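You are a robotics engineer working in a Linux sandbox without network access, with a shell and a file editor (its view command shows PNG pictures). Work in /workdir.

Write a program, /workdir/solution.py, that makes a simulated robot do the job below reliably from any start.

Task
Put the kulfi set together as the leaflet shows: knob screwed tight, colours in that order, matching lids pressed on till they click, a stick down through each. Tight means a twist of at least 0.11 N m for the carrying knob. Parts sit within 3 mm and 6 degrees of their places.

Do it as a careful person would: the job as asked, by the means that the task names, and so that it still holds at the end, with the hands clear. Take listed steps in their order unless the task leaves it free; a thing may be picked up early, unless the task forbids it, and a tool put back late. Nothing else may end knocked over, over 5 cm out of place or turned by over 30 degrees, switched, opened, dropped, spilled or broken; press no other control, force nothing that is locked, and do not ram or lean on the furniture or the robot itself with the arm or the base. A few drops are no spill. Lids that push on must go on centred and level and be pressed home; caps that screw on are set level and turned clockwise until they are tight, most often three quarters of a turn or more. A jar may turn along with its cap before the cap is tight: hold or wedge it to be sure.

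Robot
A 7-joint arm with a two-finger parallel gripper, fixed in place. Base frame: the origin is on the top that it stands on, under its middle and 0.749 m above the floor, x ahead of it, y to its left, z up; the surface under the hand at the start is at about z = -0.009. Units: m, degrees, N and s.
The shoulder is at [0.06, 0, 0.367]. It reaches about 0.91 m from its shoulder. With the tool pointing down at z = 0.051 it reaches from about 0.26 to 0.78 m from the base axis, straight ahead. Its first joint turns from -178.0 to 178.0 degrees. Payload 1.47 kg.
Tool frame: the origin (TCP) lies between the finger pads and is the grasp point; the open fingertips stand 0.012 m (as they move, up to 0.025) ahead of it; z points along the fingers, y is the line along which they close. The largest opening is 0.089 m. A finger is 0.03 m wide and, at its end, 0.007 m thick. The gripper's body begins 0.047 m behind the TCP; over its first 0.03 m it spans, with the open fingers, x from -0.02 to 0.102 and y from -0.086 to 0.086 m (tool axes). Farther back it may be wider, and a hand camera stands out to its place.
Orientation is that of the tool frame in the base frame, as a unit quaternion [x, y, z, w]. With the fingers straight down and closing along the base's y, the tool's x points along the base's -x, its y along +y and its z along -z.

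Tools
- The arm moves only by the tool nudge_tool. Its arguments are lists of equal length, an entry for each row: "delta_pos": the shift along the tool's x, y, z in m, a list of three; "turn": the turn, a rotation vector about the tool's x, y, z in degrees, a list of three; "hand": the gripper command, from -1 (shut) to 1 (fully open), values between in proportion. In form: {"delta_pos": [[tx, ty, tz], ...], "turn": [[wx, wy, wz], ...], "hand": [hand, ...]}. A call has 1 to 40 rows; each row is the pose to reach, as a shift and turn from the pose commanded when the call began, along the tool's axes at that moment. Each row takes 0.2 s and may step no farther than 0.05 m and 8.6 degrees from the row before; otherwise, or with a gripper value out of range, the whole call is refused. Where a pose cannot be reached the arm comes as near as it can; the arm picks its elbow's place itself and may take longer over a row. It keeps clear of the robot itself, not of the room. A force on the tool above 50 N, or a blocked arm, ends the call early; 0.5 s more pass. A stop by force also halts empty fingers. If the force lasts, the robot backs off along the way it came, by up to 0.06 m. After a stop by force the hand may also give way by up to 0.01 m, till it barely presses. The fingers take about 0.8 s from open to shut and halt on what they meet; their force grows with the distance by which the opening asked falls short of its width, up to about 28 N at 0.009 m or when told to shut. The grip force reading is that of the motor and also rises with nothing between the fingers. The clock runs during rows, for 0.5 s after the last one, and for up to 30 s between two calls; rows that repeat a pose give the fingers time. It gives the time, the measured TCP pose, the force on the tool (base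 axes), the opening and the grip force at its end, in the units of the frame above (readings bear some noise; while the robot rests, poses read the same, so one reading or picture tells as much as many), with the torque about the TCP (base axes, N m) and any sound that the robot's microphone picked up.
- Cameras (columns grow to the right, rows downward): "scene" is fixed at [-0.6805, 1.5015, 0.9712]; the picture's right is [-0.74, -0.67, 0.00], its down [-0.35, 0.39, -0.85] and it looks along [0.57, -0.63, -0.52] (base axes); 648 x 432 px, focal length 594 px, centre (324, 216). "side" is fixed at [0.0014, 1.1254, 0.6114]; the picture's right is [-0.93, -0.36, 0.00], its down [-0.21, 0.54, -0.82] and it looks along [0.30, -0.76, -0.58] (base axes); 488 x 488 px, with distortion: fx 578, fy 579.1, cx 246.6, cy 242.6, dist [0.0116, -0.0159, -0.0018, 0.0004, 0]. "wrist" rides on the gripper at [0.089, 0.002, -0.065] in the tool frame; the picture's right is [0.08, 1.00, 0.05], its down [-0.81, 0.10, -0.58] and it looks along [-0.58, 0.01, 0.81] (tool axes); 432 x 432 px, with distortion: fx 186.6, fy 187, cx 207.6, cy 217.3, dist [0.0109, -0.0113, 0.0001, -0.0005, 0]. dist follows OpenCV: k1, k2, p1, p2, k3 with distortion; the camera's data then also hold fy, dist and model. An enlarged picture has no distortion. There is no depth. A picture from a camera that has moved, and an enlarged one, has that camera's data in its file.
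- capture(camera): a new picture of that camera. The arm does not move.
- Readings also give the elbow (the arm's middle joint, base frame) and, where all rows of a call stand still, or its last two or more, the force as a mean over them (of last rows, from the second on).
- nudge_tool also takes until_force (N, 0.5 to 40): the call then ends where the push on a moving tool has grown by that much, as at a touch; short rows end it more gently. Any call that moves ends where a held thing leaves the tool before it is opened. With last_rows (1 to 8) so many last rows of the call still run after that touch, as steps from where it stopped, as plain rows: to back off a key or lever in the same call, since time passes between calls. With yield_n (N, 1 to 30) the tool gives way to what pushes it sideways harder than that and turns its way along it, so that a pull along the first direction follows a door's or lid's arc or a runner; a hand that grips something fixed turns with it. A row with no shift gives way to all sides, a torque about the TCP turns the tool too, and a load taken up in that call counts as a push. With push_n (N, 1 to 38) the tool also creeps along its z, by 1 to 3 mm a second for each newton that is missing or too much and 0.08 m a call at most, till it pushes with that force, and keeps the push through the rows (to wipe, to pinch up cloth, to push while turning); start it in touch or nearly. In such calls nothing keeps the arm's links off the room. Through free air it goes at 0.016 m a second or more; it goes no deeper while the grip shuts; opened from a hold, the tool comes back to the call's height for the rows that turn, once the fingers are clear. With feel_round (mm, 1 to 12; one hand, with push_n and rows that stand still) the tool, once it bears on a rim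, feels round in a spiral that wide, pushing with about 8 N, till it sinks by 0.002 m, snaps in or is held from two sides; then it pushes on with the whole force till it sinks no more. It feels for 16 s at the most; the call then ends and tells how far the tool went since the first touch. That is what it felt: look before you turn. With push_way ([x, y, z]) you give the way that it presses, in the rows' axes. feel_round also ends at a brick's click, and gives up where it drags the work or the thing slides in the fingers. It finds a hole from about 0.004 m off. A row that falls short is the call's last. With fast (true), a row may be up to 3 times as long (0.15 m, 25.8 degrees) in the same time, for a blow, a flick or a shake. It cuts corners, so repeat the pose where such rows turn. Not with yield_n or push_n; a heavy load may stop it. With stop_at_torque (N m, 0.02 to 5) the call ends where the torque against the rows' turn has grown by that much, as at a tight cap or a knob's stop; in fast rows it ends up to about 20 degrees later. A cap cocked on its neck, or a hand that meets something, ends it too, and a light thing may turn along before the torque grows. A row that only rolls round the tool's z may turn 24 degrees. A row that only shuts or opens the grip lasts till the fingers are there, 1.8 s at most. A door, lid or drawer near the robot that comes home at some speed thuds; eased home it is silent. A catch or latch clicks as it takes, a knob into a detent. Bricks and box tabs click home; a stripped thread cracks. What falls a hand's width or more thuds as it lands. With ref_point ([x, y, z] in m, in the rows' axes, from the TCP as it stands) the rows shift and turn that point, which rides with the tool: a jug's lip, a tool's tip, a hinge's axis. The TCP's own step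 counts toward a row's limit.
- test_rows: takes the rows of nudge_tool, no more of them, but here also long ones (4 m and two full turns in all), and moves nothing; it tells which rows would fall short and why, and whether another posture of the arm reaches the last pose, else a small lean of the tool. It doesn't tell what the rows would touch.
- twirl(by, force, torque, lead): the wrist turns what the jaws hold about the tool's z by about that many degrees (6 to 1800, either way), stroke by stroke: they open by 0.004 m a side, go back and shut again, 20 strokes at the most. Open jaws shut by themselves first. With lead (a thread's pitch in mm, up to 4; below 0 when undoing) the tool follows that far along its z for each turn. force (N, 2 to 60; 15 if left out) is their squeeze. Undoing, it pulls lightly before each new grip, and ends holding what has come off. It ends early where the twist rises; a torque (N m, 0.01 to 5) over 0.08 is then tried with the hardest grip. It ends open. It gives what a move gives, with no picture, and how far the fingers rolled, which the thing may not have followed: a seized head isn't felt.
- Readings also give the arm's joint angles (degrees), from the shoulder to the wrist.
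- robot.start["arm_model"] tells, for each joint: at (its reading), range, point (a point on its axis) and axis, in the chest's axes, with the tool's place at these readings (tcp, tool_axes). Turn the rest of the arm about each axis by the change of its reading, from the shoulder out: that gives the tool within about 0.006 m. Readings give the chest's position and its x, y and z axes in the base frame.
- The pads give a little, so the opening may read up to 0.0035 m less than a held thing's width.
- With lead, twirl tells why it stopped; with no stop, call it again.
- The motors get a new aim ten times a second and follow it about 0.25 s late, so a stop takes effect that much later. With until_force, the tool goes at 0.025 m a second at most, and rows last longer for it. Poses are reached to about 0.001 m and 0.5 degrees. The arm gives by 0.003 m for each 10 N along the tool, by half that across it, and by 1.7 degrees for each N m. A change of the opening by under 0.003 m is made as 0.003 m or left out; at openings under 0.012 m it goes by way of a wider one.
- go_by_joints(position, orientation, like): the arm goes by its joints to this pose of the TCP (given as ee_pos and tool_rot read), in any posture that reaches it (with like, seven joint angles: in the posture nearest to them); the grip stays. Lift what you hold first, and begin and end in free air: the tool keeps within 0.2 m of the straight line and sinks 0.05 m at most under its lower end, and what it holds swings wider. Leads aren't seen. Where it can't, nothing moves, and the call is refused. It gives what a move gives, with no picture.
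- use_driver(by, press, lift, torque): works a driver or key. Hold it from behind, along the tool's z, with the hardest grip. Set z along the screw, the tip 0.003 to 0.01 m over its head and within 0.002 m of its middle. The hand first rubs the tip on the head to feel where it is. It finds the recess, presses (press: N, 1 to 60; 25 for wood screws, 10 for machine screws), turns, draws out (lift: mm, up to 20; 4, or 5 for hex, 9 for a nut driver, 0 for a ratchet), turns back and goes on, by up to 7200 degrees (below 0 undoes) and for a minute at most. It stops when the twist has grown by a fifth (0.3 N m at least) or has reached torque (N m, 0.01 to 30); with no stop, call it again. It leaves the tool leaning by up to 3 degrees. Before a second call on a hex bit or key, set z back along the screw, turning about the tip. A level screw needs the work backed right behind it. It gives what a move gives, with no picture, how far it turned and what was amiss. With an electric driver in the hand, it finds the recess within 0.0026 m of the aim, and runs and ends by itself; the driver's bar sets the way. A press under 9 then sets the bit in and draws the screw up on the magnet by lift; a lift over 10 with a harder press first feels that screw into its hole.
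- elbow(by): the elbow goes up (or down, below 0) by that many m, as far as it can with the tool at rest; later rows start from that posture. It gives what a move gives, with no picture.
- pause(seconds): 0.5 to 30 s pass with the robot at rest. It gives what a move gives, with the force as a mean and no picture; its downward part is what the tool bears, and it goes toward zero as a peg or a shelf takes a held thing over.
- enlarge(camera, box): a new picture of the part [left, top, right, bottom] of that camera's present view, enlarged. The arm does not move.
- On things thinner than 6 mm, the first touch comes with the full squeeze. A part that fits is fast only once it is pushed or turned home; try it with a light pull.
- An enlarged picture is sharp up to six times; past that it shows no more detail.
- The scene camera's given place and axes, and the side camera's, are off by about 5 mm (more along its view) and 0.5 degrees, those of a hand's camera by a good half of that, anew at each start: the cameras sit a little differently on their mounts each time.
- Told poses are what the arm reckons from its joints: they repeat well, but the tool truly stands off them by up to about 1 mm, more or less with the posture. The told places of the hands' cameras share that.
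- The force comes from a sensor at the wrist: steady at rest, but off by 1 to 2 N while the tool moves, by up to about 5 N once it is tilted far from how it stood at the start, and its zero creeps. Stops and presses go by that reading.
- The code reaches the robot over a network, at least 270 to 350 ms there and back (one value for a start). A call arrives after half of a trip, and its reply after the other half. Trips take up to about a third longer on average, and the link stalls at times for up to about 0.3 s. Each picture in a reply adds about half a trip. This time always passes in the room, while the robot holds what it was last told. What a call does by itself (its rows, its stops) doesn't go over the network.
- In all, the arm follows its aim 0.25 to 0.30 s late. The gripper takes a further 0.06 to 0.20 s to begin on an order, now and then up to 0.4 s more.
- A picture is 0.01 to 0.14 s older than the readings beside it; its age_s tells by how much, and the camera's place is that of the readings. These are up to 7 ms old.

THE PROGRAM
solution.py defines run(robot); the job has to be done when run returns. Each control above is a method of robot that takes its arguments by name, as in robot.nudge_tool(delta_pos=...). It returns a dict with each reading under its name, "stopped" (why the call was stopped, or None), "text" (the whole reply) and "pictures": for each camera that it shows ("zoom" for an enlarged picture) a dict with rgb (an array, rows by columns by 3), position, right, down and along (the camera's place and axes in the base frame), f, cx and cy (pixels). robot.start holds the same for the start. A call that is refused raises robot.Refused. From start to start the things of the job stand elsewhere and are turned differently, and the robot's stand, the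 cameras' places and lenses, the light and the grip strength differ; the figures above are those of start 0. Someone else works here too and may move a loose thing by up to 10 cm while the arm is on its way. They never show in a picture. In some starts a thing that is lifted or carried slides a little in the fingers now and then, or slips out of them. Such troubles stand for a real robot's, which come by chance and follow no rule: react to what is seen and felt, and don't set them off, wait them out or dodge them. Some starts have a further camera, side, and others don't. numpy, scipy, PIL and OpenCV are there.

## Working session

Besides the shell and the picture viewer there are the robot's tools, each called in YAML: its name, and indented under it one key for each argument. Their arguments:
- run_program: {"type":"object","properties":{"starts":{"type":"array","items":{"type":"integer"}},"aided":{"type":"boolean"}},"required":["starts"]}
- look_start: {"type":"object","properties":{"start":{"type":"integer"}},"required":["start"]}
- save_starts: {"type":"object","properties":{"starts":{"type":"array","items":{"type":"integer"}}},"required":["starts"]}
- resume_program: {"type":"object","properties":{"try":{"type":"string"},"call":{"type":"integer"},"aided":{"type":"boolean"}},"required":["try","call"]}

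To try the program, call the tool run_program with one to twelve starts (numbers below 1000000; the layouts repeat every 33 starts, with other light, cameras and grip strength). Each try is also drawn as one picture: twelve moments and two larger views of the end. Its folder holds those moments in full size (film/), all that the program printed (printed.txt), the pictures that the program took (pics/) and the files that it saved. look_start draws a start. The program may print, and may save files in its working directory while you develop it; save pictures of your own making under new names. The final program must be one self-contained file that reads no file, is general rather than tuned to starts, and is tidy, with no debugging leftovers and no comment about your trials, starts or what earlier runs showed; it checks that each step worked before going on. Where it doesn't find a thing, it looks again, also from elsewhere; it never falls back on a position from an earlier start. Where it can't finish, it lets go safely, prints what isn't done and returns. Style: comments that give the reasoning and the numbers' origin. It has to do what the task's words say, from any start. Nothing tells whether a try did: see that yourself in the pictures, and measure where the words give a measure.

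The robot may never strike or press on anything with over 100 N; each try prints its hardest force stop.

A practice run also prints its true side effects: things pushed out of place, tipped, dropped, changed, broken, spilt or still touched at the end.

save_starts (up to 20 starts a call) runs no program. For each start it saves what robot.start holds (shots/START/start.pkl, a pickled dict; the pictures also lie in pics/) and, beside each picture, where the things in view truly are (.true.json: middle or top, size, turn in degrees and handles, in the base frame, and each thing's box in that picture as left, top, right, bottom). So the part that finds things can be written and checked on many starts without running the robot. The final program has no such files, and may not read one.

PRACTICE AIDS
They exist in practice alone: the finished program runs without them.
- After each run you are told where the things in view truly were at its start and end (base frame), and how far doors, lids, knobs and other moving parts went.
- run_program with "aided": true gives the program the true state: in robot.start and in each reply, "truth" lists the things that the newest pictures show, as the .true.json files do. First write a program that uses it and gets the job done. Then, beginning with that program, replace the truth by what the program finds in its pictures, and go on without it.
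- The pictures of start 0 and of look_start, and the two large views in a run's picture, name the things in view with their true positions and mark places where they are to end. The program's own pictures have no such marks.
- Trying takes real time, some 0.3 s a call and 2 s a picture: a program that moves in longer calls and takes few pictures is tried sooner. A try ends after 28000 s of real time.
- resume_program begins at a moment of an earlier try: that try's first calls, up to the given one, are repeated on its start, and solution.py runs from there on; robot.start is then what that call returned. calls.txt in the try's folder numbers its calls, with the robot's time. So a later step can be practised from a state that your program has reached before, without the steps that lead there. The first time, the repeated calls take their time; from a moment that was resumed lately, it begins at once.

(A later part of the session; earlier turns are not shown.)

run_program:
  starts: [165,168,177,184,173,185]

```text
start 165: the program ran to its end; ended at 1396 s after 747 calls; force stops 0; side effects: none; picture: runs/029_start165/film.png
truly, at the start (base frame, m): kulfi stand middle [0.291, 0.36, 0.053], turned -104.0 degrees; yellow kulfi mould middle [0.271, 0.562, 0.044], turned -42.0 degrees; bamboo stick middle [0.398, 0.609, 0.074], turned -94.0 degrees; pink kulfi mould middle [0.271, 0.652, 0.044], turned -85.0 degrees; bamboo stick middle [0.365, 0.608, 0.074], turned -88.0 degrees; green kulfi mould middle [0.044, 0.678, 0.04], turned 31.0 degrees; bamboo stick middle [0.397, 0.654, 0.074], turned -69.0 degrees; yellow kulfi mould middle [0.164, 0.546, 0.044], turned 150.0 degrees; bamboo stick middle [0.358, 0.655, 0.074], turned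 -142.0 degrees; pink kulfi mould middle [0.264, 0.741, 0.044], turned 170.0 degrees; bamboo stick middle [0.395, 0.696, 0.074], turned -109.0 degrees; green kulfi mould middle [0.206, 0.684, 0.044], turned 68.0 degrees; bamboo stick middle [0.361, 0.697, 0.074], turned -88.0 degrees; carrying knob middle [0.351, 0.184, 0.013], turned 124.0 degrees; yellow mould lid middle [0.383, 0.037, 0.006], turned -131.0 degrees; pink mould lid middle [0.306, 0.1, 0.006], turned 155.0 degrees
truly, at the end (base frame, m): kulfi stand middle [0.291, 0.36, 0.053], turned -105.0 degrees; yellow kulfi mould middle [0.306, 0.422, 0.048], turned -64.0 degrees; bamboo stick middle [0.23, 0.344, 0.078], turned 98.0 degrees; pink kulfi mould middle [0.337, 0.315, 0.048], turned 136.0 degrees; bamboo stick middle [0.275, 0.298, 0.078], turned -78.0 degrees; green kulfi mould middle [0.23, 0.343, 0.048], turned 42.0 degrees; bamboo stick middle [0.245, 0.405, 0.078], turned -79.0 degrees; yellow kulfi mould middle [0.275, 0.299, 0.048], turned 78.0 degrees; bamboo stick middle [0.338, 0.315, 0.078], turned -174.0 degrees; pink kulfi mould middle [0.245, 0.405, 0.048], turned 83.0 degrees; bamboo stick middle [0.307, 0.422, 0.078], turned 92.0 degrees; green kulfi mould middle [0.352, 0.377, 0.048], turned 45.0 degrees; bamboo stick middle [0.353, 0.377, 0.078], turned -80.0 degrees; carrying knob middle [0.291, 0.36, 0.121], turned 118.0 degrees; yellow mould lid middle [0.275, 0.299, 0.1], turned -94.0 degrees; pink mould lid middle [0.337, 0.315, 0.1], turned -154.0 degrees
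670 the stick is not where it should be

start 168: the program ran to its end; ended at 1519 s after 778 calls; force stops 0; side effects: none; picture: runs/029_start168/film.png
truly, at the start (base frame, m): kulfi stand middle [0.259, -0.414, 0.051], turned 152.0 degrees; yellow kulfi mould middle [0.423, -0.438, 0.043], turned 35.0 degrees; bamboo stick middle [0.448, -0.528, 0.072], turned 168.0 degrees; pink kulfi mould middle [0.439, -0.333, 0.043], turned -88.0 degrees; bamboo stick middle [0.455, -0.495, 0.072], turned 168.0 degrees; green kulfi mould middle [0.678, -0.328, 0.039], turned 104.0 degrees; bamboo stick middle [0.492, -0.537, 0.072], turned 168.0 degrees; yellow kulfi mould middle [0.593, -0.364, 0.043], turned 5.0 degrees; bamboo stick middle [0.499, -0.504, 0.072], turned 168.0 degrees; pink kulfi mould middle [0.591, -0.439, 0.043], turned 51.0 degrees; bamboo stick middle [0.535, -0.546, 0.072], turned 168.0 degrees; green kulfi mould middle [0.484, -0.439, 0.043], turned -9.0 degrees; bamboo stick middle [0.542, -0.513, 0.072], turned 168.0 degrees; carrying knob middle [-0.079, -0.314, 0.012], turned 36.0 degrees; yellow mould lid middle [0.06, -0.439, 0.006], turned -157.0 degrees; pink mould lid middle [0.109, -0.292, 0.006], turned 102.0 degrees
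truly, at the end (base frame, m): kulfi stand middle [0.259, -0.414, 0.051], turned 152.0 degrees; yellow kulfi mould middle [0.204, -0.384, 0.046], turned -15.0 degrees; bamboo stick middle [0.204, -0.383, 0.076], turned 148.0 degrees; pink kulfi mould middle [0.314, -0.381, 0.046], turned -177.0 degrees; bamboo stick middle [0.257, -0.351, 0.076], turned 159.0 degrees; green kulfi mould middle [0.261, -0.476, 0.046], turned -98.0 degrees; bamboo stick middle [0.206, -0.447, 0.076], turned 80.0 degrees; yellow kulfi mould middle [0.315, -0.443, 0.046], turned -15.0 degrees; bamboo stick middle [0.313, -0.381, 0.076], turned -130.0 degrees; pink kulfi mould middle [0.206, -0.447, 0.046], turned 30.0 degrees; bamboo stick middle [0.262, -0.476, 0.076], turned -172.0 degrees; green kulfi mould middle [0.257, -0.351, 0.046], turned -20.0 degrees; bamboo stick middle [0.315, -0.444, 0.076], turned 179.0 degrees; carrying knob middle [0.259, -0.414, 0.118], turned 7.0 degrees; yellow mould lid middle [0.204, -0.384, 0.098], turned -134.0 degrees; pink mould lid middle [0.206, -0.447, 0.098], turned 91.0 degrees

start 177: the program ran to its end; ended at 1333 s after 694 calls; force stops 0; side effects: none; picture: runs/029_start177/film.png
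truly, at the start (base frame, m): kulfi stand middle [0.298, -0.367, 0.059], turned 135.0 degrees; green kulfi mould middle [0.741, -0.239, 0.046], turned 7.0 degrees; bamboo stick middle [0.599, -0.5, 0.08], turned -14.0 degrees; yellow kulfi mould middle [0.477, -0.378, 0.05], turned 168.0 degrees; bamboo stick middle [0.596, -0.529, 0.08], turned -6.0 degrees; pink kulfi mould middle [0.515, -0.294, 0.05], turned 112.0 degrees; bamboo stick middle [0.556, -0.49, 0.08], turned -6.0 degrees; green kulfi mould middle [0.643, -0.344, 0.05], turned 115.0 degrees; bamboo stick middle [0.552, -0.524, 0.08], turned -6.0 degrees; yellow kulfi mould middle [0.629, -0.433, 0.05], turned -108.0 degrees; bamboo stick middle [0.512, -0.486, 0.08], turned -6.0 degrees; pink kulfi mould middle [0.581, -0.385, 0.05], turned -162.0 degrees; bamboo stick middle [0.508, -0.519, 0.08], turned -6.0 degrees; carrying knob middle [-0.087, -0.27, 0.019], turned 138.0 degrees; green mould lid middle [-0.079, -0.175, 0.013], turned -39.0 degrees; yellow mould lid middle [-0.062, -0.343, 0.013], turned -163.0 degrees
truly, at the end (base frame, m): kulfi stand middle [0.298, -0.367, 0.059], turned 135.0 degrees; green kulfi mould middle [0.358, -0.351, 0.054], turned 176.0 degrees; bamboo stick middle [0.281, -0.427, 0.083], turned -126.0 degrees; yellow kulfi mould middle [0.314, -0.307, 0.054], turned -74.0 degrees; bamboo stick middle [0.341, -0.412, 0.083], turned 120.0 degrees; pink kulfi mould middle [0.254, -0.323, 0.054], turned 102.0 degrees; bamboo stick middle [0.358, -0.351, 0.083], turned -36.0 degrees; green kulfi mould middle [0.236, -0.383, 0.054], turned 28.0 degrees; bamboo stick middle [0.237, -0.384, 0.083], turned -104.0 degrees; yellow kulfi mould middle [0.281, -0.427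, 0.054], turned 80.0 degrees; bamboo stick middle [0.254, -0.322, 0.083], turned 87.0 degrees; pink kulfi mould middle [0.342, -0.412, 0.054], turned 168.0 degrees; bamboo stick middle [0.315, -0.307, 0.083], turned -7.0 degrees; carrying knob middle [0.298, -0.367, 0.126], turned 177.0 degrees; green mould lid middle [0.358, -0.351, 0.105], turned 5.0 degrees; yellow mould lid middle [0.314, -0.307, 0.105], turned -111.0 degrees

start 184: the program ran to its end; ended at 1541 s after 807 calls; force stops 0; side effects: none; picture: runs/029_start184/film.png
truly, at the start (base frame, m): kulfi stand middle [0.285, 0.168, 0.059], turned -100.0 degrees; green kulfi mould middle [0.267, 0.429, 0.051], turned -90.0 degrees; bamboo stick middle [0.404, 0.382, 0.08], turned -38.0 degrees; yellow kulfi mould middle [0.183, 0.368, 0.051], turned -8.0 degrees; bamboo stick middle [0.373, 0.372, 0.08], turned -40.0 degrees; pink kulfi mould middle [0.271, 0.339, 0.051], turned 12.0 degrees; bamboo stick middle [0.39, 0.424, 0.08], turned -74.0 degrees; green kulfi mould middle [0.299, 0.519, 0.051], turned 21.0 degrees; bamboo stick middle [0.363, 0.415, 0.08], turned -59.0 degrees; yellow kulfi mould middle [0.188, 0.528, 0.051], turned -152.0 degrees; bamboo stick middle [0.382, 0.466, 0.08], turned -63.0 degrees; pink kulfi mould middle [0.047, 0.424, 0.047], turned -67.0 degrees; bamboo stick middle [0.348, 0.456, 0.08], turned -37.0 degrees; carrying knob middle [0.15, -0.098, 0.021], turned -121.0 degrees; green mould lid middle [0.264, -0.103, 0.015], turned -52.0 degrees; yellow mould lid middle [0.177, -0.022, 0.015], turned -10.0 degrees
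truly, at the end (base frame, m): kulfi stand middle [0.287, 0.168, 0.059], turned -100.0 degrees; green kulfi mould middle [0.275, 0.107, 0.054], turned -21.0 degrees; bamboo stick middle [0.239, 0.208, 0.083], turned -37.0 degrees; yellow kulfi mould middle [0.239, 0.208, 0.054], turned 11.0 degrees; bamboo stick middle [0.229, 0.148, 0.083], turned -30.0 degrees; pink kulfi mould middle [0.228, 0.147, 0.054], turned -39.0 degrees; bamboo stick middle [0.333, 0.129, 0.083], turned -92.0 degrees; green kulfi mould middle [0.297, 0.23, 0.054], turned -41.0 degrees; bamboo stick middle [0.275, 0.108, 0.083], turned 134.0 degrees; yellow kulfi mould middle [0.334, 0.129, 0.054], turned 131.0 degrees; bamboo stick middle [0.344, 0.189, 0.083], turned -91.0 degrees; pink kulfi mould middle [0.344, 0.189, 0.054], turned -116.0 degrees; bamboo stick middle [0.296, 0.23, 0.083], turned -58.0 degrees; carrying knob middle [0.287, 0.168, 0.125], turned 32.0 degrees; green mould lid middle [0.297, 0.23, 0.105], turned 15.0 degrees; yellow mould lid middle [0.334, 0.129, 0.105], turned 49.0 degrees
411 the yellow lid is not where it should be
677 the stick is no longer where it was

start 173: the program ran to its end; ended at 1322 s after 716 calls; force stops 0; side effects: none; picture: runs/029_start173/film.png
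truly, at the start (base frame, m): kulfi stand middle [0.255, 0.191, 0.063], turned -88.0 degrees; green kulfi mould middle [0.063, 0.551, 0.053], turned 15.0 degrees; bamboo stick middle [0.289, 0.431, 0.085], turned -79.0 degrees; pink kulfi mould middle [0.13, 0.525, 0.053], turned -9.0 degrees; bamboo stick middle [0.248, 0.427, 0.085], turned -110.0 degrees; yellow kulfi mould middle [0.147, 0.454, 0.053], turned 11.0 degrees; bamboo stick middle [0.28, 0.478, 0.085], turned -49.0 degrees; green kulfi mould middle [0.114, 0.366, 0.053], turned -65.0 degrees; bamboo stick middle [0.245, 0.468, 0.085], turned -96.0 degrees; pink kulfi mould middle [0.045, 0.487, 0.053], turned -164.0 degrees; bamboo stick middle [0.27, 0.525, 0.085], turned -77.0 degrees; yellow kulfi mould middle [0.178, 0.367, 0.053], turned 142.0 degrees; bamboo stick middle [0.234, 0.518, 0.085], turned -56.0 degrees; carrying knob middle [0.364, -0.015, 0.02], turned 99.0 degrees; green mould lid middle [0.177, 0.034, 0.013], turned 42.0 degrees; pink mould lid middle [0.201, -0.066, 0.013], turned -117.0 degrees
truly, at the end (base frame, m): kulfi stand middle [0.255, 0.191, 0.063], turned -88.0 degrees; green kulfi mould middle [0.252, 0.26, 0.057], turned -25.0 degrees; bamboo stick middle [0.259, 0.123, 0.089], turned -99.0 degrees; pink kulfi mould middle [0.315, 0.159, 0.057], turned 7.0 degrees; bamboo stick middle [0.198, 0.155, 0.089], turned -136.0 degrees; yellow kulfi mould middle [0.314, 0.227, 0.057], turned -170.0 degrees; bamboo stick middle [0.315, 0.158, 0.089], turned -65.0 degrees; green kulfi mould middle [0.258, 0.123, 0.057], turned 75.0 degrees; bamboo stick middle [0.195, 0.223, 0.089], turned 168.0 degrees; pink kulfi mould middle [0.195, 0.223, 0.057], turned 146.0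 degrees; bamboo stick middle [0.314, 0.226, 0.089], turned -108.0 degrees; yellow kulfi mould middle [0.197, 0.154, 0.057], turned 108.0 degrees; bamboo stick middle [0.253, 0.259, 0.089], turned -76.0 degrees; carrying knob middle [0.255, 0.191, 0.135], turned 98.0 degrees; green mould lid middle [0.252, 0.26, 0.113], turned 92.0 degrees; pink mould lid middle [0.315, 0.159, 0.113], turned -74.0 degrees

start 185: the program ran to its end; ended at 1433 s after 745 calls; force stops 0; side effects: none; picture: runs/029_start185/film.png
truly, at the start (base frame, m): kulfi stand middle [0.248, 0.107, 0.064], turned -84.0 degrees; pink kulfi mould middle [0.252, 0.265, 0.053], turned 133.0 degrees; bamboo stick middle [0.334, 0.34, 0.086], turned -61.0 degrees; green kulfi mould middle [0.133, 0.259, 0.053], turned -47.0 degrees; bamboo stick middle [0.296, 0.333, 0.086], turned -77.0 degrees; yellow kulfi mould middle [0.187, 0.35, 0.053], turned -52.0 degrees; bamboo stick middle [0.321, 0.39, 0.086], turned -77.0 degrees; pink kulfi mould middle [0.019, 0.363, 0.05], turned -49.0 degrees; bamboo stick middle [0.29, 0.379, 0.086], turned -89.0 degrees; green kulfi mould middle [0.181, 0.444, 0.053], turned -112.0 degrees; bamboo stick middle [0.314, 0.437, 0.086], turned -40.0 degrees; yellow kulfi mould middle [0.095, 0.414, 0.053], turned 128.0 degrees; bamboo stick middle [0.278, 0.428, 0.086], turned -78.0 degrees; carrying knob middle [0.28, -0.069, 0.02], turned -48.0 degrees; pink mould lid middle [0.38, -0.15, 0.013], turned 150.0 degrees; green mould lid middle [0.209, -0.116, 0.013], turned 1.0 degrees
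truly, at the end (base frame, m): kulfi stand middle [0.248, 0.107, 0.064], turned -84.0 degrees; pink kulfi mould middle [0.254, 0.038, 0.058], turned 73.0 degrees; bamboo stick middle [0.185, 0.135, 0.091], turned -81.0 degrees; green kulfi mould middle [0.184, 0.135, 0.058], turned -145.0 degrees; bamboo stick middle [0.19, 0.066, 0.091], turned -86.0 degrees; yellow kulfi mould middle [0.19, 0.066, 0.058], turned -174.0 degrees; bamboo stick middle [0.242, 0.175, 0.091], turned -116.0 degrees; pink kulfi mould middle [0.241, 0.174, 0.058], turned -116.0 degrees; bamboo stick middle [0.254, 0.038, 0.091], turned 65.0 degrees; green kulfi mould middle [0.311, 0.078, 0.058], turned 108.0 degrees; bamboo stick middle [0.304, 0.146, 0.091], turned -74.0 degrees; yellow kulfi mould middle [0.303, 0.146, 0.058], turned -143.0 degrees; bamboo stick middle [0.311, 0.079, 0.091], turned -95.0 degrees; carrying knob middle [0.248, 0.107, 0.137], turned 59.0 degrees; pink mould lid middle [0.254, 0.038, 0.115], turned 158.0 degrees; green mould lid middle [0.311, 0.078, 0.115], turned 66.0 degrees
```

```bash
cd /workdir; for r in runs/029*; do echo $r; grep -c snap $r/log.txt; grep -E "SETBACK|lower False|end real|screw " $r/log.txt | cut -c1-170 | head -20; done; cd dev; python3 st.py 029; grep -v REFUSED ../runs/029_start165/log.txt | grep -B14 -A25 "SETBACK" | cut -c1-200
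```

```text
runs/029_start165
6
[88 147s] lower False off [0. 0. 0.] foot-seat [-0.6 -0.5 14.5] F [ 0.1  0.  -0. ] q [ 44.   9.  14. 136.  -4.  36. -19.]
[104 172s]   #11 measure_screw black knob [290.4 360.2 107.3] tilt 0.3 m 0.62 d(tool) [0.2 0.  0.5] turn [0.3 0.1 0. ]
[163 362s] screw None M [ 3.  1. 20.] F [ 0.3 -0.1  0.1] z [290.9 361.1 140.6]
[670 1262s] SETBACK Unseen the stick is not where it should be
[747 1396s] end real 1555.059639930725
runs/029_start168
6
[91 149s]   #6 measure_screw black knob [ 259.6 -413.9  107.1] tilt 0.4 m 0.71 d(tool) [-0.1 -0.3 -1.4] turn [-0.1  0.4 -0. ]
[159 393s] screw None M [-2.  3. 22.] F [ 0.1  0.1 -0.2] z [ 259.4 -413.9  136.5]
[607 1173s] lower False off [0. 0. 0.] foot-seat [ -0.5   0.4 115.2] F [ 0.1 -0.  -0.3] q [-61.  -2.   3. 130.   5.  48. -41.]
[618 1197s] lower False off [0. 0. 0.] foot-seat [ -0.4  -0.3 115. ] F [ 0.4 -0.  -0.2] q [-63.  -2.   6. 130.   5.  48. -41.]
[623 1204s] lower False off [ 2.8 -1.   0. ] foot-seat [  2.1  -0.8 114.9] F [ 0.1 -0.2 -0.3] q [-62.  -2.   5. 129.   5.  48. -40.]
[629 1221s] lower False off [-2.8  1.   0. ] foot-seat [ -3.3   0.5 115.5] F [ 0.4 -0.  -0.1] q [-60.  -2.   2. 130.   5.  48. -41.]
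[635 1238s] lower False off [2.3 1.9 0. ] foot-seat [  1.9   1.9 115.8] F [ 0.4  0.1 -0.1] q [-58.  -2.   0. 130.   4.  48. -40.]
[641 1255s] lower False off [-2.3 -1.9  0. ] foot-seat [ -2.5  -1.6 116. ] F [ 0.2  0.2 -0.4] q [-62.  -2.   3. 130.   5.  48. -41.]
[647 1272s] lower False off [-0.5  3.   0. ] foot-seat [ -0.7   2.7 116.1] F [ 0.2 -0.1 -0.2] q [-59.  -3.   1. 130.   4.  48. -41.]
[653 1289s] lower False off [ 0.5 -3.   0. ] foot-seat [ -0.3  -2.8 115.6] F [ 0.3 -0.   0.2] q [-62.  -2.   4. 129.   5.  48. -41.]
[664 1313s] lower False off [0. 0. 0.] foot-seat [ -0.    0.3 115. ] F [ 0.   0.  -0.3] q [-59.  -3.   1. 131.   6.  47. -42.]
[669 1320s] lower False off [ 3.7 -4.4  0. ] foot-seat [  3.8  -3.9 114.6] F [ 0.   0.  -0.1] q [-58.  -2.   0. 130.   6.  47. -42.]
[673 1326s] lower False off [-3.7  4.4  0. ] foot-seat [ -3.    4.4 115. ] F [-0.1  0.1 -0.1] q [-58.  -4.  -0. 132.   6.  47. -42.]
[678 1334s] lower False off [5.6 1.  0. ] foot-seat [  5.7   1.  114.9] F [ 0.   0.  -0.2] q [-57.  -2.  -1. 130.   5.  47. -41.]
[737 1442s] lower False off [0. 0. 0.] foot-seat [ -0.6   0.9 114.7] F [ 0.1 -0.1 -0.1] q [-42.   6. -18. 124.  -1.  42.  11.]
[778 1519s] end real 1855.5121321678162
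runs/029_start173
6
[86 134s] lower False off [0. 0. 0.] foot-seat [ 0.1 -0.9 15.5] F [-0.  -0.3  0.2] q [ 37. -19.   7. 163.   5.  40.  10.]
[96 148s] lower False off [0. 0. 0.] foot-seat [-0.5 -0.3 14.2] F [ 0.3 -0.1 -0.3] q [ 37. -19.   8. 164.   6.  40.  10.]
[101 155s] lower False off [0.8 0.5 0. ] foot-seat [-0.   0.1 14.7] F [-0.3 -0.6 -0.2] q [ 37. -19.   8. 163.   6.  40.   9.]
[112 172s]   #15 measure_screw black knob [255.  191.2 123.1] tilt 0.0 m 0.71 d(tool) [-0.2 -0.2 -1.2] turn [-0.  0.  0.]
[176 389s] screw None M [ 5.  3. 28.] F [ 0.3 -0.3  0.5] z [255.2 190.7 154.7]
[709 1322s] end real 1484.1397614479065
runs/029_start177
6
[86 147s] lower False off [0. 0. 0.] foot-seat [ 0.3 -0.3 13.8] F [0.2 0.  0.3] q [-62.  12.   5. 130.   1.  42.  32.]
[96 161s] lower False off [0. 0. 0.] foot-seat [-0.2  0.3 14.4] F [-0.2  0.2 -0.3] q [-61.  12.   4. 130.   1.  42.  32.]
[101 168s] lower False off [ 0. -1.  0.] foot-seat [-0.1 -1.5 14. ] F [-0.1  0.1 -0.1] q [-61.  12.   3. 130.   1.  42.  31.]
[112 186s]   #15 measure_screw black knob [ 297. -367.  113.] tilt 0.2 m 0.69 d(tool) [-1.  -0.4  0.4] turn [ 0.1 -0.1  0. ]
[169 388s] screw None M [ 2.  2. 39.] F [ 0.  -0.1 -0.1] z [ 298.4 -366.6  145.7]
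[694 1333s] end real 1506.9881150722504
runs/029_start184
6
[86 145s] lower False off [0. 0. 0.] foot-seat [ 0.4 -0.  14.3] F [-0.1  0.1 -0.5] q [ 33.   2.   0. 144.   6.  59.   9.]
[102 171s]   #11 measure_screw black knob [286.3 167.8 113.7] tilt 0.5 m 0.71 d(tool) [-1.2  0.2 -1.5] turn [-0.4  0.3 -0. ]
[174 419s] screw None M [ 3. -2. 51.] F [ 0.1 -0.3  0.1] z [286.5 168.  142. ]
[411 839s] SETBACK Unseen the yellow lid is not where it should be
[677 1303s] SETBACK Unseen the stick is no longer where it was
[807 1541s] end real 1732.4414756298065
runs/029_start185
6
[96 158s]   #6 measure_screw black knob [247.7 107.4 126.8] tilt 0.3 m 0.63 d(tool) [-0.9  0.5 -2. ] turn [0.1 0.3 0. ]
[168 405s] screw None M [ 3.  3. 61.] F [ 0.2 -0.1  0.2] z [247.7 107.  158.1]
[733 1433s] end real 1636.861344575882
fit_held knob 36 min [ 0.53  0.   -0.8  -0.5  -0.9  -4.4 ] p5 0.53 max [0.68 4.4  0.5  1.2  3.3  0.2 ]
fit_held lid 72 min [ 0.58  0.1  -0.6  -0.8  -1.5  -0.3 ] p5 0.63 max [0.8 1.1 1.  0.7 1.2 1.1]
fit_held mould 72 min [ 0.69  0.1  -2.8  -0.8  -0.7  -1.6 ] p5 0.71 max [0.84 1.3  0.2  0.6  2.1  0.3 ]
lower False knob 8 min [-0.6 -1.5 13.8 -0.3 -0.6 -0.5] p5 -0.56 max [ 0.4  0.3 15.5  0.3  0.2  0.3]
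lower False stick 13 min [ -3.3  -3.9 114.6  -0.1  -0.2  -0.4] p5 -3.12 max [  5.7   4.4 116.1   0.4   0.2   0.2]
lower True knob 6 min [-1.1 -0.9 -0.1 -1.6 -2.  -0.3] p5 -1.08 max [-0.4  1.1  2.2 -0.3  0.   2.4]
lower True lid 36 min [-0.1 -1.  -0.4 -0.3 -0.3  0.2] p5 -0.10 max [0.7 0.6 1.2 0.6 0.5 1.6]
lower True mould 36 min [-1.6 -0.9 -2.8 -0.8 -1.2 -0.3] p5 -1.10 max [1.4 1.1 2.  0.7 1.2 1. ]
lower True stick 36 min [-5.4 -1.2 -6.4 -0.3 -0.4 -0.3] p5 -0.65 max [1.2 1.1 0.4 0.3 0.3 0.9]
measure_inspect knob 6 min [ 0.6  0.  -1.7 -0.3 -1.6 -0.2] p5 0.60 max [0.74 0.3  0.2  0.8  0.6  0.2 ]
measure_inspect lid 36 min [ 0.65  0.   -1.1  -0.7  -0.   -0.4 ] p5 0.67 max [0.85 0.5  0.9  1.4  1.1  0.3 ]
measure_inspect mould 36 min [ 0.87  0.   -1.5  -0.9  -1.   -0.1 ] p5 0.89 max [0.97 1.5  1.4  1.1  0.8  1.2 ]
measure_inspect stick 36 min [ 0.59  0.2  -1.3  -0.8  -0.6   0.  ] p5 0.67 max [0.86 1.   3.   0.9  0.8  1.  ]
measure_screw knob 6 min [ 0.62  0.   -1.2  -0.4  -2.   -0.1 ] p5 0.62 max [0.71 0.5  0.2  0.5  0.5  0.4 ]
measure_set_down lid 39 min [ 0.71  0.1  -1.4  -1.4  -1.2  -0.3 ] p5 0.72 max [0.86 0.6  1.1  1.3  1.6  0.5 ]
measure_set_down mould 36 min [ 0.74  0.1  -1.4  -1.2  -1.2  -0.3 ] p5 0.76 max [0.97 0.4  1.7  1.1  1.   0.3 ]
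measure_set_down ring 36 min [ 0.53  0.1  -0.7  -1.9  -1.8  -2.7 ] p5 0.59 max [0.86 2.9  1.4  0.9  0.3  0.2 ]
measure_set_down stand 10 min [ 0.74  0.   -0.4  -0.8  -0.5  -0.1 ] p5 0.74 max [0.81 0.2  0.5  0.3  0.6  0.2 ]
measure_straddle knob 12 min [ 0.64  0.   -0.4  -0.3  -1.7  -0.2 ] p5 0.65 max [0.79 0.8  0.5  0.3  0.3  0.8 ]
measure_straddle lid 37 min [ 0.11  0.   -1.5  -3.6  -0.9  -1.5 ] p5 0.67 max [0.86 1.5  0.8  0.4  0.7  0.3 ]
measure_straddle mould 36 min [ 0.82  0.1  -0.7  -0.4  -0.8  -0.4 ] p5 0.84 max [0.96 0.4  0.4  0.5  1.   0.  ]
measure_straddle stick 37 min [ 0.29  0.2  -2.3  -0.4  -1.4  -2.2 ] p5 0.51 max [0.89 5.4  0.9  3.   2.1  1.3 ]
press None 36 min [-4.4 -3.8 10.7] p5 -3.08 max [ 0.9  4.3 29.1]
recheck knob 6 min [ 0.65  0.   -1.5  -2.5  -1.9   0.  ] p5 0.66 max [0.86 0.   0.4  0.6  1.7  0.  ]
recheck lid 37 min [ 0.69  0.   -1.7  -2.7  -3.1   0.  ] p5 0.72 max [0.87 0.   1.6  1.9  1.9  0.  ]
recheck mould 36 min [ 0.84  0.   -2.6  -3.8  -6.6   0.  ] p5 0.86 max [0.97 0.   2.   1.9  3.   0.  ]
screw None 6 min [20.] p5 20.50 max [61.]
sweep knob 6 min [0.63] p5 0.66 max [0.87]
sweep lid 40 min [0.71] p5 0.72 max [0.85]
sweep mould 36 min [0.72] p5 0.77 max [0.97]
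sweep stick 46 min [0.38] p5 0.44 max [0.85]
[641 1207s] recheck stick [358.1 696.4  -1.3] tilt 1.8 m 0.73
[643 1210s]   #102 measure_straddle stick [359.5 698.1  -1.4] tilt 1.3 m 0.77 d(tool) [ 0.2 -0.   0.1] turn [-0.   0.7 -0. ]
[645 1215s] close opening 4.7 of 4.8 held [-34.5   0.2 147.9] F [-0.4 -0.   0.2] q [65. 63.  4. 54. -8. 51. 22.]
[645 1215s] approach> grip [350.8 373.9 155.5] yaw 8 lean 15 q [ 53. -11.  -2. 127.   2.  49. -10.]
[650 1224s] approach at [ 54.  -9.  -2. 131.   2.  43. -10.]
[651 1224s]   #103 measure_set_down green lid [351.8 377.3  90.3] tilt 0.2 m 0.74 d(tool) [-1.4 -0.9  0.2] turn [-0.1 -0.2 -0. ]
[654 1229s]   #104 heldstick stick [351.8 377.6 133.4] tilt 0.2 m 0.57 dfoot(tool) [-0.2 -0.5 -0.1] turn [ 0.1 -0.1  0. ]
[659 1243s] lower True off [0. 0. 0.] foot-seat [ 0.2  0.  -2. ] F [-0.1  0.1  0.5] q [ 52.  12.   0. 141.   8.  12. -15.]
[662 1248s]   #105 measure_inspect stick [353.8 377.9   3.6] tilt 0.7 m 0.79 d(tool) [ 0.2  0.3 -0. ] turn [-0.5  0.5 -0.1]
[662 1248s] persist> ======== yellow stick r 0.489 real 1401
[664 1252s] approach> grip [395.7 687.6 149.7] yaw 6 lean 15 q [ 63.  25.  -1.  84.   6.  56. -10.]
[667 1259s] approach at [62. 58.  2. 52.  4. 54. -9.]
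[668 1259s] recheck stick [390.9 698.8  -1.2] tilt 3.7 m 0.47
[670 1262s]   #106 measure_straddle stick [386.8 694.1  -0.3] tilt 5.4 m 0.29 d(tool) [-2.3  3.  -1.4] turn [ 1.9 -1.2  0.5]
[670 1262s] SETBACK Unseen the stick is not where it should be
[704 1300s] follow_stand black stand [289.5 359.7  -9.9] tilt 0.0 m 0.75 yaw -103.9
[720 1330s] follow_stand black stand [290.  359.7  -9.9] tilt 0.0 m 0.75 yaw -103.7
[720 1330s] take_stock #107
      stick [390.5 700.2  -2.1] tilt 3.8 m 0.73
[720 1330s] look_round [2, 4, 4, 4, 3, 4, 4]
      * stick [390.5 700.2  -2.1] tilt 3.8 m 0.73
[721 1345s] approach> grip [393.2 689.4 149. ] yaw 156 lean -15 q [  58.   25.   10.   82.   -9.   57. -150.]
[724 1351s] approach at [  61.   59.    8.   49.  -12.   57. -150.]
[725 1351s] recheck stick [392.7 699.   -1.4] tilt 3.5 m 0.67
[727 1354s]   #108 measure_straddle stick [396.7 702.4  -2.7] tilt 3.8 m 0.81 d(tool) [-1.5  0.1  1.8] turn [ 0.  -1.2 -0. ]
[729 1358s] close opening 4.7 of 4.8 held [ 34.8  -0.  147.5] F [-0.3  0.4  0. ] q [  61.   64.    8.   53.  -13.   48. -148.]
[729 1358s] approach> grip [307.3 426.9 155.3] yaw 0 lean -15 q [60. 16.  0. 89. -0. 90.  0.]
[734 1370s] approach at [61. 17. -1. 93.  0. 85. -0.]
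[735 1370s]   #109 measure_set_down yellow lid [305.8 422.   90.2] tilt 0.1 m 0.77 d(tool) [-0.1  1.2  0.5] turn [ 0.1  0.1 -0. ]
[738 1374s]   #110 heldstick stick [305.  421.2 133.2] tilt 0.7 m 0.58 dfoot(tool) [-1.6 -0.5  0.4] turn [ 0.3 -0.7  0. ]
[743 1388s] lower True off [0. 0. 0.] foot-seat [ 0.4 -0.2 -1.9] F [ 0.1 -0.2  0.6] q [ 60.  28.   0. 107.  -1.  59.   0.]
[746 1394s]   #111 measure_inspect stick [307.6 424.5   3.7] tilt 0.9 m 0.73 d(tool) [ 0.6  0.2 -0.4] turn [-0.1  0.9  0. ]
[747 1396s] end real 1555.059639930725
```

```bash
cd /workdir; cp -r src backup/src_029; grep -v REFUSED runs/029_start168/log.txt | sed -n '/^\[59[0-9]/,/^\[75[0-9]/p' | cut -c1-190; for r in runs/029*; do echo $r; grep -v REFUSED $r/log.txt | sed -n '/close opening/,/measure_screw/p' | awk '1; /measure_screw/{exit}' | grep -v approach | cut -c1-170; done
```

```text
[590 1138s]   #89 measure_straddle stick [ 495.8 -502.    -1.9] tilt 2.1 m 0.77 d(tool) [-0.4 -0.1  1.1] turn [-0.  -1.2 -0. ]
[592 1142s] close opening 4.8 of 4.7 held [-11.6   0.  148.6] F [ 0.3 -0.5 -0.2] q [-40.  48. -11.  79.   4.  50.  31.]
[592 1142s] approach> grip [ 311.3 -379.6  153.1] yaw 36 lean 5 q [-64.  -7.   6. 120.   4.  63. -40.]
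[597 1151s] approach at [-64.  -6.   6. 124.   4.  58. -40.]
[598 1151s]   #90 measure_set_down pink lid [ 313.1 -380.6   89.3] tilt 0.3 m 0.85 d(tool) [ 0.4  0.3 -0.2] turn [0.1 0.2 0. ]
[601 1156s]   #91 heldstick stick [ 311.6 -380.1  126.2] tilt 0.8 m 0.66 dfoot(tool) [-2.1 -0.3  5.3] turn [ 0.3 -0.7  0. ]
[607 1173s] lower False off [0. 0. 0.] foot-seat [ -0.5   0.4 115.2] F [ 0.1 -0.  -0.3] q [-61.  -2.   3. 130.   5.  48. -41.]
[609 1175s]   #92 measure_set_down pink lid [ 313.3 -380.8   89.2] tilt 0.3 m 0.84 d(tool) [ 0.7  0.4 -0.1] turn [-0.   0.3 -0. ]
[612 1180s]   #93 heldstick stick [ 312.8 -380.8  131.2] tilt 0.1 m 0.67 dfoot(tool) [-0.3 -0.2  0.5] turn [-0.1 -0.1 -0. ]
[618 1197s] lower False off [0. 0. 0.] foot-seat [ -0.4  -0.3 115. ] F [ 0.4 -0.  -0.2] q [-63.  -2.   6. 130.   5.  48. -41.]
[623 1204s] lower False off [ 2.8 -1.   0. ] foot-seat [  2.1  -0.8 114.9] F [ 0.1 -0.2 -0.3] q [-62.  -2.   5. 129.   5.  48. -40.]
[629 1221s] lower False off [-2.8  1.   0. ] foot-seat [ -3.3   0.5 115.5] F [ 0.4 -0.  -0.1] q [-60.  -2.   2. 130.   5.  48. -41.]
[635 1238s] lower False off [2.3 1.9 0. ] foot-seat [  1.9   1.9 115.8] F [ 0.4  0.1 -0.1] q [-58.  -2.   0. 130.   4.  48. -40.]
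[641 1255s] lower False off [-2.3 -1.9  0. ] foot-seat [ -2.5  -1.6 116. ] F [ 0.2  0.2 -0.4] q [-62.  -2.   3. 130.   5.  48. -41.]
[647 1272s] lower False off [-0.5  3.   0. ] foot-seat [ -0.7   2.7 116.1] F [ 0.2 -0.1 -0.2] q [-59.  -3.   1. 130.   4.  48. -41.]
[653 1289s] lower False off [ 0.5 -3.   0. ] foot-seat [ -0.3  -2.8 115.6] F [ 0.3 -0.   0.2] q [-62.  -2.   4. 129.   5.  48. -41.]
[655 1291s]   #94 measure_set_down pink lid [ 313.3 -379.8   88.5] tilt 0.4 m 0.81 d(tool) [ 0.3 -0.5  0.5] turn [0.  0.4 0. ]
[658 1295s]   #95 heldstick stick [ 310.6 -379.7  131.2] tilt 1.0 m 0.67 dfoot(tool) [-1.8  0.4 -0.2] turn [ 0.  -0.8  0. ]
[664 1313s] lower False off [0. 0. 0.] foot-seat [ -0.    0.3 115. ] F [ 0.   0.  -0.3] q [-59.  -3.   1. 131.   6.  47. -42.]
[669 1320s] lower False off [ 3.7 -4.4  0. ] foot-seat [  3.8  -3.9 114.6] F [ 0.   0.  -0.1] q [-58.  -2.   0. 130.   6.  47. -42.]
[673 1326s] lower False off [-3.7  4.4  0. ] foot-seat [ -3.    4.4 115. ] F [-0.1  0.1 -0.1] q [-58.  -4.  -0. 132.   6.  47. -42.]
[678 1334s] lower False off [5.6 1.  0. ] foot-seat [  5.7   1.  114.9] F [ 0.   0.  -0.2] q [-57.  -2.  -1. 130.   5.  47. -41.]
[683 1348s] lower True off [-5.6 -1.   0. ] foot-seat [-5.4 -0.8 -6.4] F [-0.1  0.2  0.4] q [-56.  12.  -2. 137.  10.  27. -46.]
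[686 1353s]   #96 measure_inspect stick [ 315.4 -382.7    3.4] tilt 0.7 m 0.81 d(tool) [3.  0.3 0.8] turn [-0.7  0.  -0.1]
[686 1353s] persist> ======== pink stick r 0.471 real 1662
[688 1357s] approach> grip [ 493.1 -534.7  148. ] yaw 51 lean 5 q [-55.  39.   6.  58.  -2.  81. -50.]
[691 1362s] approach at [-54.  49.   5.  64.  -2.  64. -50.]
[692 1362s] recheck stick [ 489.  -537.8   -1.1] tilt 2.3 m 0.83
[694 1365s]   #97 measure_straddle stick [ 491.9 -537.9   -1. ] tilt 1.7 m 0.83 d(tool) [ 0.2 -0.1 -0.2] turn [-0.  1. -0.]
[696 1370s] close opening 4.8 of 4.7 held [-10.6   0.1 148.8] F [ 0.6 -0.2 -0.3] q [-54.  53.   4.  68.  -2.  56. -50.]
[696 1370s] approach> grip [ 206.7 -444.8  153.1] yaw -18 lean 5 q [-67.  -5.  -4. 118.  -2.  62.  20.]
[701 1379s] approach at [-65.  -3.  -6. 122.  -2.  57.  20.]
[702 1379s]   #98 measure_set_down pink lid [ 206.1 -447.3   90.1] tilt 0.5 m 0.85 d(tool) [ 1.   0.6 -1. ] turn [-0.4  0.3 -0. ]
[705 1384s]   #99 heldstick stick [ 205.8 -446.2  132.6] tilt 0.4 m 0.69 dfoot(tool) [-0.9  0.2 -0.1] turn [ 0.2 -0.4  0. ]
[710 1397s] lower True off [0. 0. 0.] foot-seat [-0.3  0.1 -3. ] F [-0.1  0.1  0.6] q [-69.  14.  -3. 133.  -3.  28.  21.]
[713 1403s]   #100 measure_inspect stick [ 206.  -448.6    5.6] tilt 0.5 m 0.81 d(tool) [ 0.2 -0.5 -0.1] turn [-0.3  0.5 -0. ]
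[713 1403s] persist> ======== yellow stick r 0.511 real 1721
[715 1406s] approach> grip [ 543.5 -510.   147.6] yaw -33 lean 5 q [-33.  38. -20.  60.   8.  79.  30.]
[718 1413s] approach at [-36.  54. -17.  58.  10.  67.  30.]
[719 1413s] recheck stick [ 539.3 -514.    -0.7] tilt 2.2 m 0.76
[721 1416s]   #101 measure_straddle stick [ 538.8 -511.1   -1.5] tilt 1.9 m 0.80 d(tool) [-0.8  0.3  0.7] turn [ 0.1 -0.8  0. ]
[723 1421s] close opening 4.8 of 4.7 held [-11.6   0.4 148.2] F [ 0.8 -0.1  0. ] q [-35.  58. -17.  62.  11.  58.  30.]
[723 1421s] approach> grip [ 314.4 -442.6  153.3] yaw -10 lean 5 q [-45.   3. -15. 109.  -0.  63.  10.]
[728 1429s] approach at [-43.   4. -17. 113.   0.  58.  10.]
[729 1429s]   #102 measure_set_down yellow lid [ 315.5 -444.1   89.1] tilt 0.1 m 0.83 d(tool) [ 0.2 -0.5  0.1] turn [-0.1  0.1 -0. ]
[732 1434s]   #103 heldstick stick [ 311.6 -434.1  132.9] tilt 4.7 m 0.67 dfoot(tool) [-10.3  -0.7  -1.8] turn [ 0.4 -4.6  0. ]
[737 1442s] lower False off [0. 0. 0.] foot-seat [ -0.6   0.9 114.7] F [ 0.1 -0.1 -0.1] q [-42.   6. -18. 124.  -1.  42.  11.]
[739 1444s]   #104 measure_set_down yellow lid [ 315.1 -444.8   89.3] tilt 0.1 m 0.82 d(tool) [0.7 0.  0. ] turn [0.1 0.1 0. ]
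[742 1449s]   #105 heldstick stick [ 317.3 -451.7  130.5] tilt 3.2 m 0.72 dfoot(tool) [7.3 0.2 2. ] turn [-0.1  3.3  0. ]
[747 1462s] lower True off [0. 0. 0.] foot-seat [ 0.7 -0.2 -2.2] F [-0.3  0.2  0.4] q [-44.  21. -16. 125.   9.  29.   4.]
[750 1468s]   #106 measure_inspect stick [ 315.2 -444.8    4.8] tilt 0.5 m 0.82 d(tool) [-1.1 -0.3 -0.4] turn [-0.1  0.5 -0. ]
runs/029_start165
[74 126s] close opening 30.7 of 31.1 held [ 2.5  0.1 37.6] F [ 0.  -0.1  0.5] q [ 28.  24.   3. 148.  -0.  13.  12.]
[80 135s]   #3 measure_set_down black stand [290.7 360.2  -9.6] tilt 0.1 m 0.77 d(tool) [ 0.3  0.1 -0.3] turn [ 0.  -0.1 -0. ]
[83 139s]   #4 fit_held black knob [290.2 358.4 130.6] tilt 4.4 m 0.58 d(tool) [0.5 0.  3.3] turn [ 0.3 -4.4 -0. ]
[83 139s]   #5 fit_held black knob [290.2 358.4 130.6] tilt 4.4 m 0.58 d(tool) [0.5 0.  3.3] turn [ 0.3 -4.4 -0. ]
[87 145s]   #6 fit_held black knob [290.4 360.5 112.4] tilt 0.3 m 0.60 d(tool) [ 0.1 -0.2 -0. ] turn [-0.  -0.1  0. ]
[87 145s]   #7 fit_held black knob [290.4 360.5 112.4] tilt 0.3 m 0.60 d(tool) [ 0.1 -0.2 -0. ] turn [-0.  -0.1  0. ]
[88 147s] lower False off [0. 0. 0.] foot-seat [-0.6 -0.5 14.5] F [ 0.1  0.  -0. ] q [ 44.   9.  14. 136.  -4.  36. -19.]
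[90 149s]   #8 measure_set_down black stand [290.7 360.1  -9.5] tilt 0.1 m 0.78 d(tool) [ 0.1  0.2 -0.3] turn [ 0.  -0.1 -0.1]
[93 154s]   #9 fit_held black knob [291.  360.1 134.4] tilt 0.2 m 0.62 d(tool) [ 0.  -0.1 -0.1] turn [-0.1  0.1  0. ]
[93 154s]   #10 fit_held black knob [291.  360.1 134.4] tilt 0.2 m 0.62 d(tool) [ 0.1 -0.1 -0.1] turn [-0.1  0.1  0. ]
[96 161s] lower True off [0. 0. 0.] foot-seat [-0.6 -0.6 -0.1] F [-1.3 -1.8 -0.3] q [ 44.  11.  14. 137.  -6.  34. -18.]
[104 172s]   #11 measure_screw black knob [290.4 360.2 107.3] tilt 0.3 m 0.62 d(tool) [0.2 0.  0.5] turn [0.3 0.1 0. ]
runs/029_start168
[71 118s] close opening 31.2 of 30.4 held [ 0.3 -0.5 37.5] F [ 0.4 -0.1  0.2] q [-121.   24.    4.  152.  -15.    5. -113.]
[77 128s]   #3 measure_set_down black stand [ 259.7 -413.9   -8.9] tilt 0.1 m 0.77 d(tool) [-0.  -0.   0.6] turn [ 0.   0.1 -0. ]
[80 133s]   #4 fit_held black knob [ 259.  -414.7  131. ] tilt 0.2 m 0.67 d(tool) [-0.8  0.2  0.5] turn [-0.1  0.2 -0. ]
[80 133s]   #5 fit_held black knob [ 259.  -414.7  131. ] tilt 0.2 m 0.67 d(tool) [-0.8  0.2  0.5] turn [-0.1  0.2 -0. ]
[83 140s] lower True off [0. 0. 0.] foot-seat [-1.  -0.6  0.4] F [-1.4 -2.  -0.1] q [-101.   20.   37.  130.  -20.   36.  -99.]
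[91 149s]   #6 measure_screw black knob [ 259.6 -413.9  107.1] tilt 0.4 m 0.71 d(tool) [-0.1 -0.3 -1.4] turn [-0.1  0.4 -0. ]
runs/029_start173
[72 113s] close opening 34.0 of 33.1 held [ 2.2 -0.1 39.6] F [ 0.2 -0.1  0.2] q [  1.  19.  -3. 156.  -1.   9. -11.]
[78 122s]   #3 measure_set_down black stand [255.3 191.2  -2.8] tilt 0.1 m 0.81 d(tool) [0.1 0.3 0.1] turn [-0.  -0.1 -0. ]
[81 126s]   #4 fit_held black knob [255.2 192.2 149.5] tilt 0.2 m 0.54 d(tool) [ 0.3 -0.5 -0.6] turn [-0.1 -0.2  0. ]
[81 126s]   #5 fit_held black knob [255.2 192.2 149.5] tilt 0.2 m 0.54 d(tool) [ 0.3 -0.5 -0.6] turn [-0.1 -0.2  0. ]
[85 132s]   #6 fit_held black knob [255.5 190.9 127.4] tilt 0.3 m 0.53 d(tool) [ 0.2  0.3 -0.5] turn [ 0.1 -0.1 -0. ]
[85 132s]   #7 fit_held black knob [255.5 190.9 127.4] tilt 0.3 m 0.53 d(tool) [ 0.2  0.3 -0.5] turn [ 0.1 -0.1 -0. ]
[86 134s] lower False off [0. 0. 0.] foot-seat [ 0.1 -0.9 15.5] F [-0.  -0.3  0.2] q [ 37. -19.   7. 163.   5.  40.  10.]
[88 136s]   #8 measure_set_down black stand [255.  191.2  -2.9] tilt 0.1 m 0.79 d(tool) [-0.2  0.1  0.2] turn [-0.1 -0.1  0. ]
[91 141s]   #9 fit_held black knob [254.8 191.6 148.2] tilt 0.1 m 0.53 d(tool) [ 0.1 -0.3  0.5] turn [-0.1  0.1  0. ]
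[91 141s]   #10 fit_held black knob [254.8 191.6 148.2] tilt 0.1 m 0.53 d(tool) [ 0.1 -0.3  0.5] turn [-0.1  0.1  0. ]
[95 147s]   #11 fit_held black knob [254.7 191.7 126.7] tilt 0.0 m 0.57 d(tool) [-0.3  0.1  0. ] turn [ 0.1 -0.1 -0. ]
[95 147s]   #12 fit_held black knob [254.7 191.7 126.7] tilt 0.0 m 0.57 d(tool) [-0.3  0.1  0. ] turn [ 0.1 -0.1 -0. ]
[96 148s] lower False off [0. 0. 0.] foot-seat [-0.5 -0.3 14.2] F [ 0.3 -0.1 -0.3] q [ 37. -19.   8. 164.   6.  40.  10.]
[100 153s]   #13 fit_held black knob [256.1 192.3 128.1] tilt 0.1 m 0.54 d(tool) [-0.3 -0.1 -0.1] turn [ 0.  -0.1 -0. ]
[100 153s]   #14 fit_held black knob [256.1 192.3 128.1] tilt 0.1 m 0.54 d(tool) [-0.3 -0.1 -0.1] turn [ 0.  -0.1 -0. ]
[101 155s] lower False off [0.8 0.5 0. ] foot-seat [-0.   0.1 14.7] F [-0.3 -0.6 -0.2] q [ 37. -19.   8. 163.   6.  40.   9.]
[104 161s] lower True off [-0.8 -0.5  0. ] foot-seat [-0.7 -0.1  0.5] F [-0.3 -0.   0.6] q [ 37. -16.   8. 164.   6.  36.  10.]
[112 172s]   #15 measure_screw black knob [255.  191.2 123.1] tilt 0.0 m 0.71 d(tool) [-0.2 -0.2 -1.2] turn [-0.  0.  0.]
runs/029_start177
[72 123s] close opening 30.4 of 30.6 held [ 2.7 -0.6 37.3] F [-0.1  0.1  0.4] q [-119.   19.    0.  156.    1.   10.    0.]
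[78 134s]   #3 measure_set_down black stand [ 297.9 -367.    -1.9] tilt 0.0 m 0.74 d(tool) [ 0.3 -0.  -0.3] turn [-0. -0. -0.]
[81 139s]   #4 fit_held black knob [ 297.4 -366.3  140.4] tilt 1.0 m 0.68 d(tool) [-0.6  1.2 -0.6] turn [ 1.2 -0.1 -0.1]
[81 139s]   #5 fit_held black knob [ 297.4 -366.3  140.4] tilt 1.0 m 0.68 d(tool) [-0.6  1.2 -0.6] turn [ 1.2 -0.1 -0.1]
[85 145s]   #6 fit_held black knob [ 297.9 -366.5  118.3] tilt 0.1 m 0.65 d(tool) [-0.3  0.1  0.3] turn [ 0.1  0.  -0. ]
[85 145s]   #7 fit_held black knob [ 297.9 -366.5  118.3] tilt 0.1 m 0.65 d(tool) [-0.3  0.1  0.3] turn [ 0.1  0.  -0. ]
[86 147s] lower False off [0. 0. 0.] foot-seat [ 0.3 -0.3 13.8] F [0.2 0.  0.3] q [-62.  12.   5. 130.   1.  42.  32.]
[88 149s]   #8 measure_set_down black stand [ 298.  -366.7   -2.1] tilt 0.1 m 0.75 d(tool) [ 0.1 -0.1 -0.1] turn [-0.1 -0.1 -0.1]
[91 154s]   #9 fit_held black knob [ 297.8 -367.1  139.6] tilt 0.1 m 0.68 d(tool) [ 0.3 -0.1 -0.3] turn [-0.1 -0.1  0. ]
[91 154s]   #10 fit_held black knob [ 297.8 -367.2  139.6] tilt 0.1 m 0.68 d(tool) [ 0.3 -0.1 -0.3] turn [-0.1 -0.1  0. ]
[95 160s]   #11 fit_held black knob [ 298.1 -366.7  118.7] tilt 0.1 m 0.68 d(tool) [ 0. -0. -0.] turn [-0. -0.  0.]
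[95 160s]   #12 fit_held black knob [ 298.1 -366.7  118.7] tilt 0.1 m 0.68 d(tool) [ 0. -0. -0.] turn [-0. -0.  0.]
[96 161s] lower False off [0. 0. 0.] foot-seat [-0.2  0.3 14.4] F [-0.2  0.2 -0.3] q [-61.  12.   4. 130.   1.  42.  32.]
[100 166s]   #13 fit_held black knob [ 298.6 -366.9  118.9] tilt 0.2 m 0.67 d(tool) [-0.1 -0.4 -0. ] turn [-0.  -0.1  0. ]
[100 166s]   #14 fit_held black knob [ 298.6 -366.9  118.9] tilt 0.2 m 0.67 d(tool) [-0.1 -0.4 -0. ] turn [-0.  -0.1  0. ]
[101 168s] lower False off [ 0. -1.  0.] foot-seat [-0.1 -1.5 14. ] F [-0.1  0.1 -0.1] q [-61.  12.   3. 130.   1.  42.  31.]
[104 174s] lower True off [0. 1. 0.] foot-seat [-0.4  1.1  0.1] F [-0.4 -0.   0. ] q [-60.  14.   3. 131.   1.  40.  31.]
[112 186s]   #15 measure_screw black knob [ 297. -367.  113.] tilt 0.2 m 0.69 d(tool) [-1.  -0.4  0.4] turn [ 0.1 -0.1  0. ]
runs/029_start184
[72 122s] close opening 30.8 of 30.1 held [10.8 -0.4 35.1] F [-0.3 -0.2  0.8] q [ -8.  13. -25. 173. -28.  17.  -5.]
[78 132s]   #3 measure_set_down black stand [286.  168.2  -0.7] tilt 0.2 m 0.77 d(tool) [ 0.1 -0.4 -0.5] turn [0.  0.2 0.1]
[81 137s]   #4 fit_held black knob [286.1 168.3 139.4] tilt 0.4 m 0.67 d(tool) [-0.   0.2 -0.8] turn [ 0.3 -0.2 -0.2]
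[81 137s]   #5 fit_held black knob [286.1 168.3 139.4] tilt 0.4 m 0.67 d(tool) [-0.   0.2 -0.8] turn [ 0.3 -0.2 -0.2]
[85 143s]   #6 fit_held black knob [285.1 167.8 117.1] tilt 0.2 m 0.64 d(tool) [-0.1 -0.  -0.3] turn [-0. -0.  0.]
[85 143s]   #7 fit_held black knob [285.1 167.8 117.1] tilt 0.2 m 0.64 d(tool) [-0.1 -0.  -0.3] turn [-0. -0.  0.]
[86 145s] lower False off [0. 0. 0.] foot-seat [ 0.4 -0.  14.3] F [-0.1  0.1 -0.5] q [ 33.   2.   0. 144.   6.  59.   9.]
[88 147s]   #8 measure_set_down black stand [285.2 168.3  -1.3] tilt 0.1 m 0.76 d(tool) [-0.4 -0.8  0.3] turn [ 0.  -0.1 -0. ]
[91 152s]   #9 fit_held black knob [285.3 168.2 137.9] tilt 0.1 m 0.65 d(tool) [-0.1  0.1  0.3] turn [ 0.1  0.1 -0. ]
[91 152s]   #10 fit_held black knob [285.3 168.2 137.9] tilt 0.2 m 0.65 d(tool) [-0.1  0.1  0.3] turn [ 0.  0. -0.]
[94 159s] lower True off [0. 0. 0.] foot-seat [-1.1 -0.9  1.4] F [-0.7 -0.6  0.6] q [ 32.   4.   1. 145.   6.  56.   9.]
[102 171s]   #11 measure_screw black knob [286.3 167.8 113.7] tilt 0.5 m 0.71 d(tool) [-1.2  0.2 -1.5] turn [-0.4  0.3 -0. ]
runs/029_start185
[72 116s] close opening 34.5 of 33.7 held [ 7.1 -0.4 39.2] F [ 0.1 -0.3  0.3] q [-21.  15.   3. 162.  -1.  18.   2.]
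[78 125s]   #3 measure_set_down black stand [248.7 107.6  -2.4] tilt 0.1 m 0.79 d(tool) [ 0.5 -0.3 -0.5] turn [-0.   0.1 -0. ]
[81 129s]   #4 fit_held black knob [247.9 106.9 152.2] tilt 0.6 m 0.63 d(tool) [-0.3  0.1 -0.9] turn [ 0.4 -0.  -0.1]
[81 129s]   #5 fit_held black knob [247.9 106.9 152.2] tilt 0.6 m 0.63 d(tool) [-0.3  0.1 -0.9] turn [ 0.4 -0.  -0.1]
[84 136s] lower True off [0. 0. 0.] foot-seat [-0.7 -0.1  2.2] F [-1.6  0.   2.4] q [ 30. -20.  -0. 165.  -1.  50.   1.]
[96 158s]   #6 measure_screw black knob [247.7 107.4 126.8] tilt 0.3 m 0.63 d(tool) [-0.9  0.5 -2. ] turn [0.1 0.3 0. ]
```

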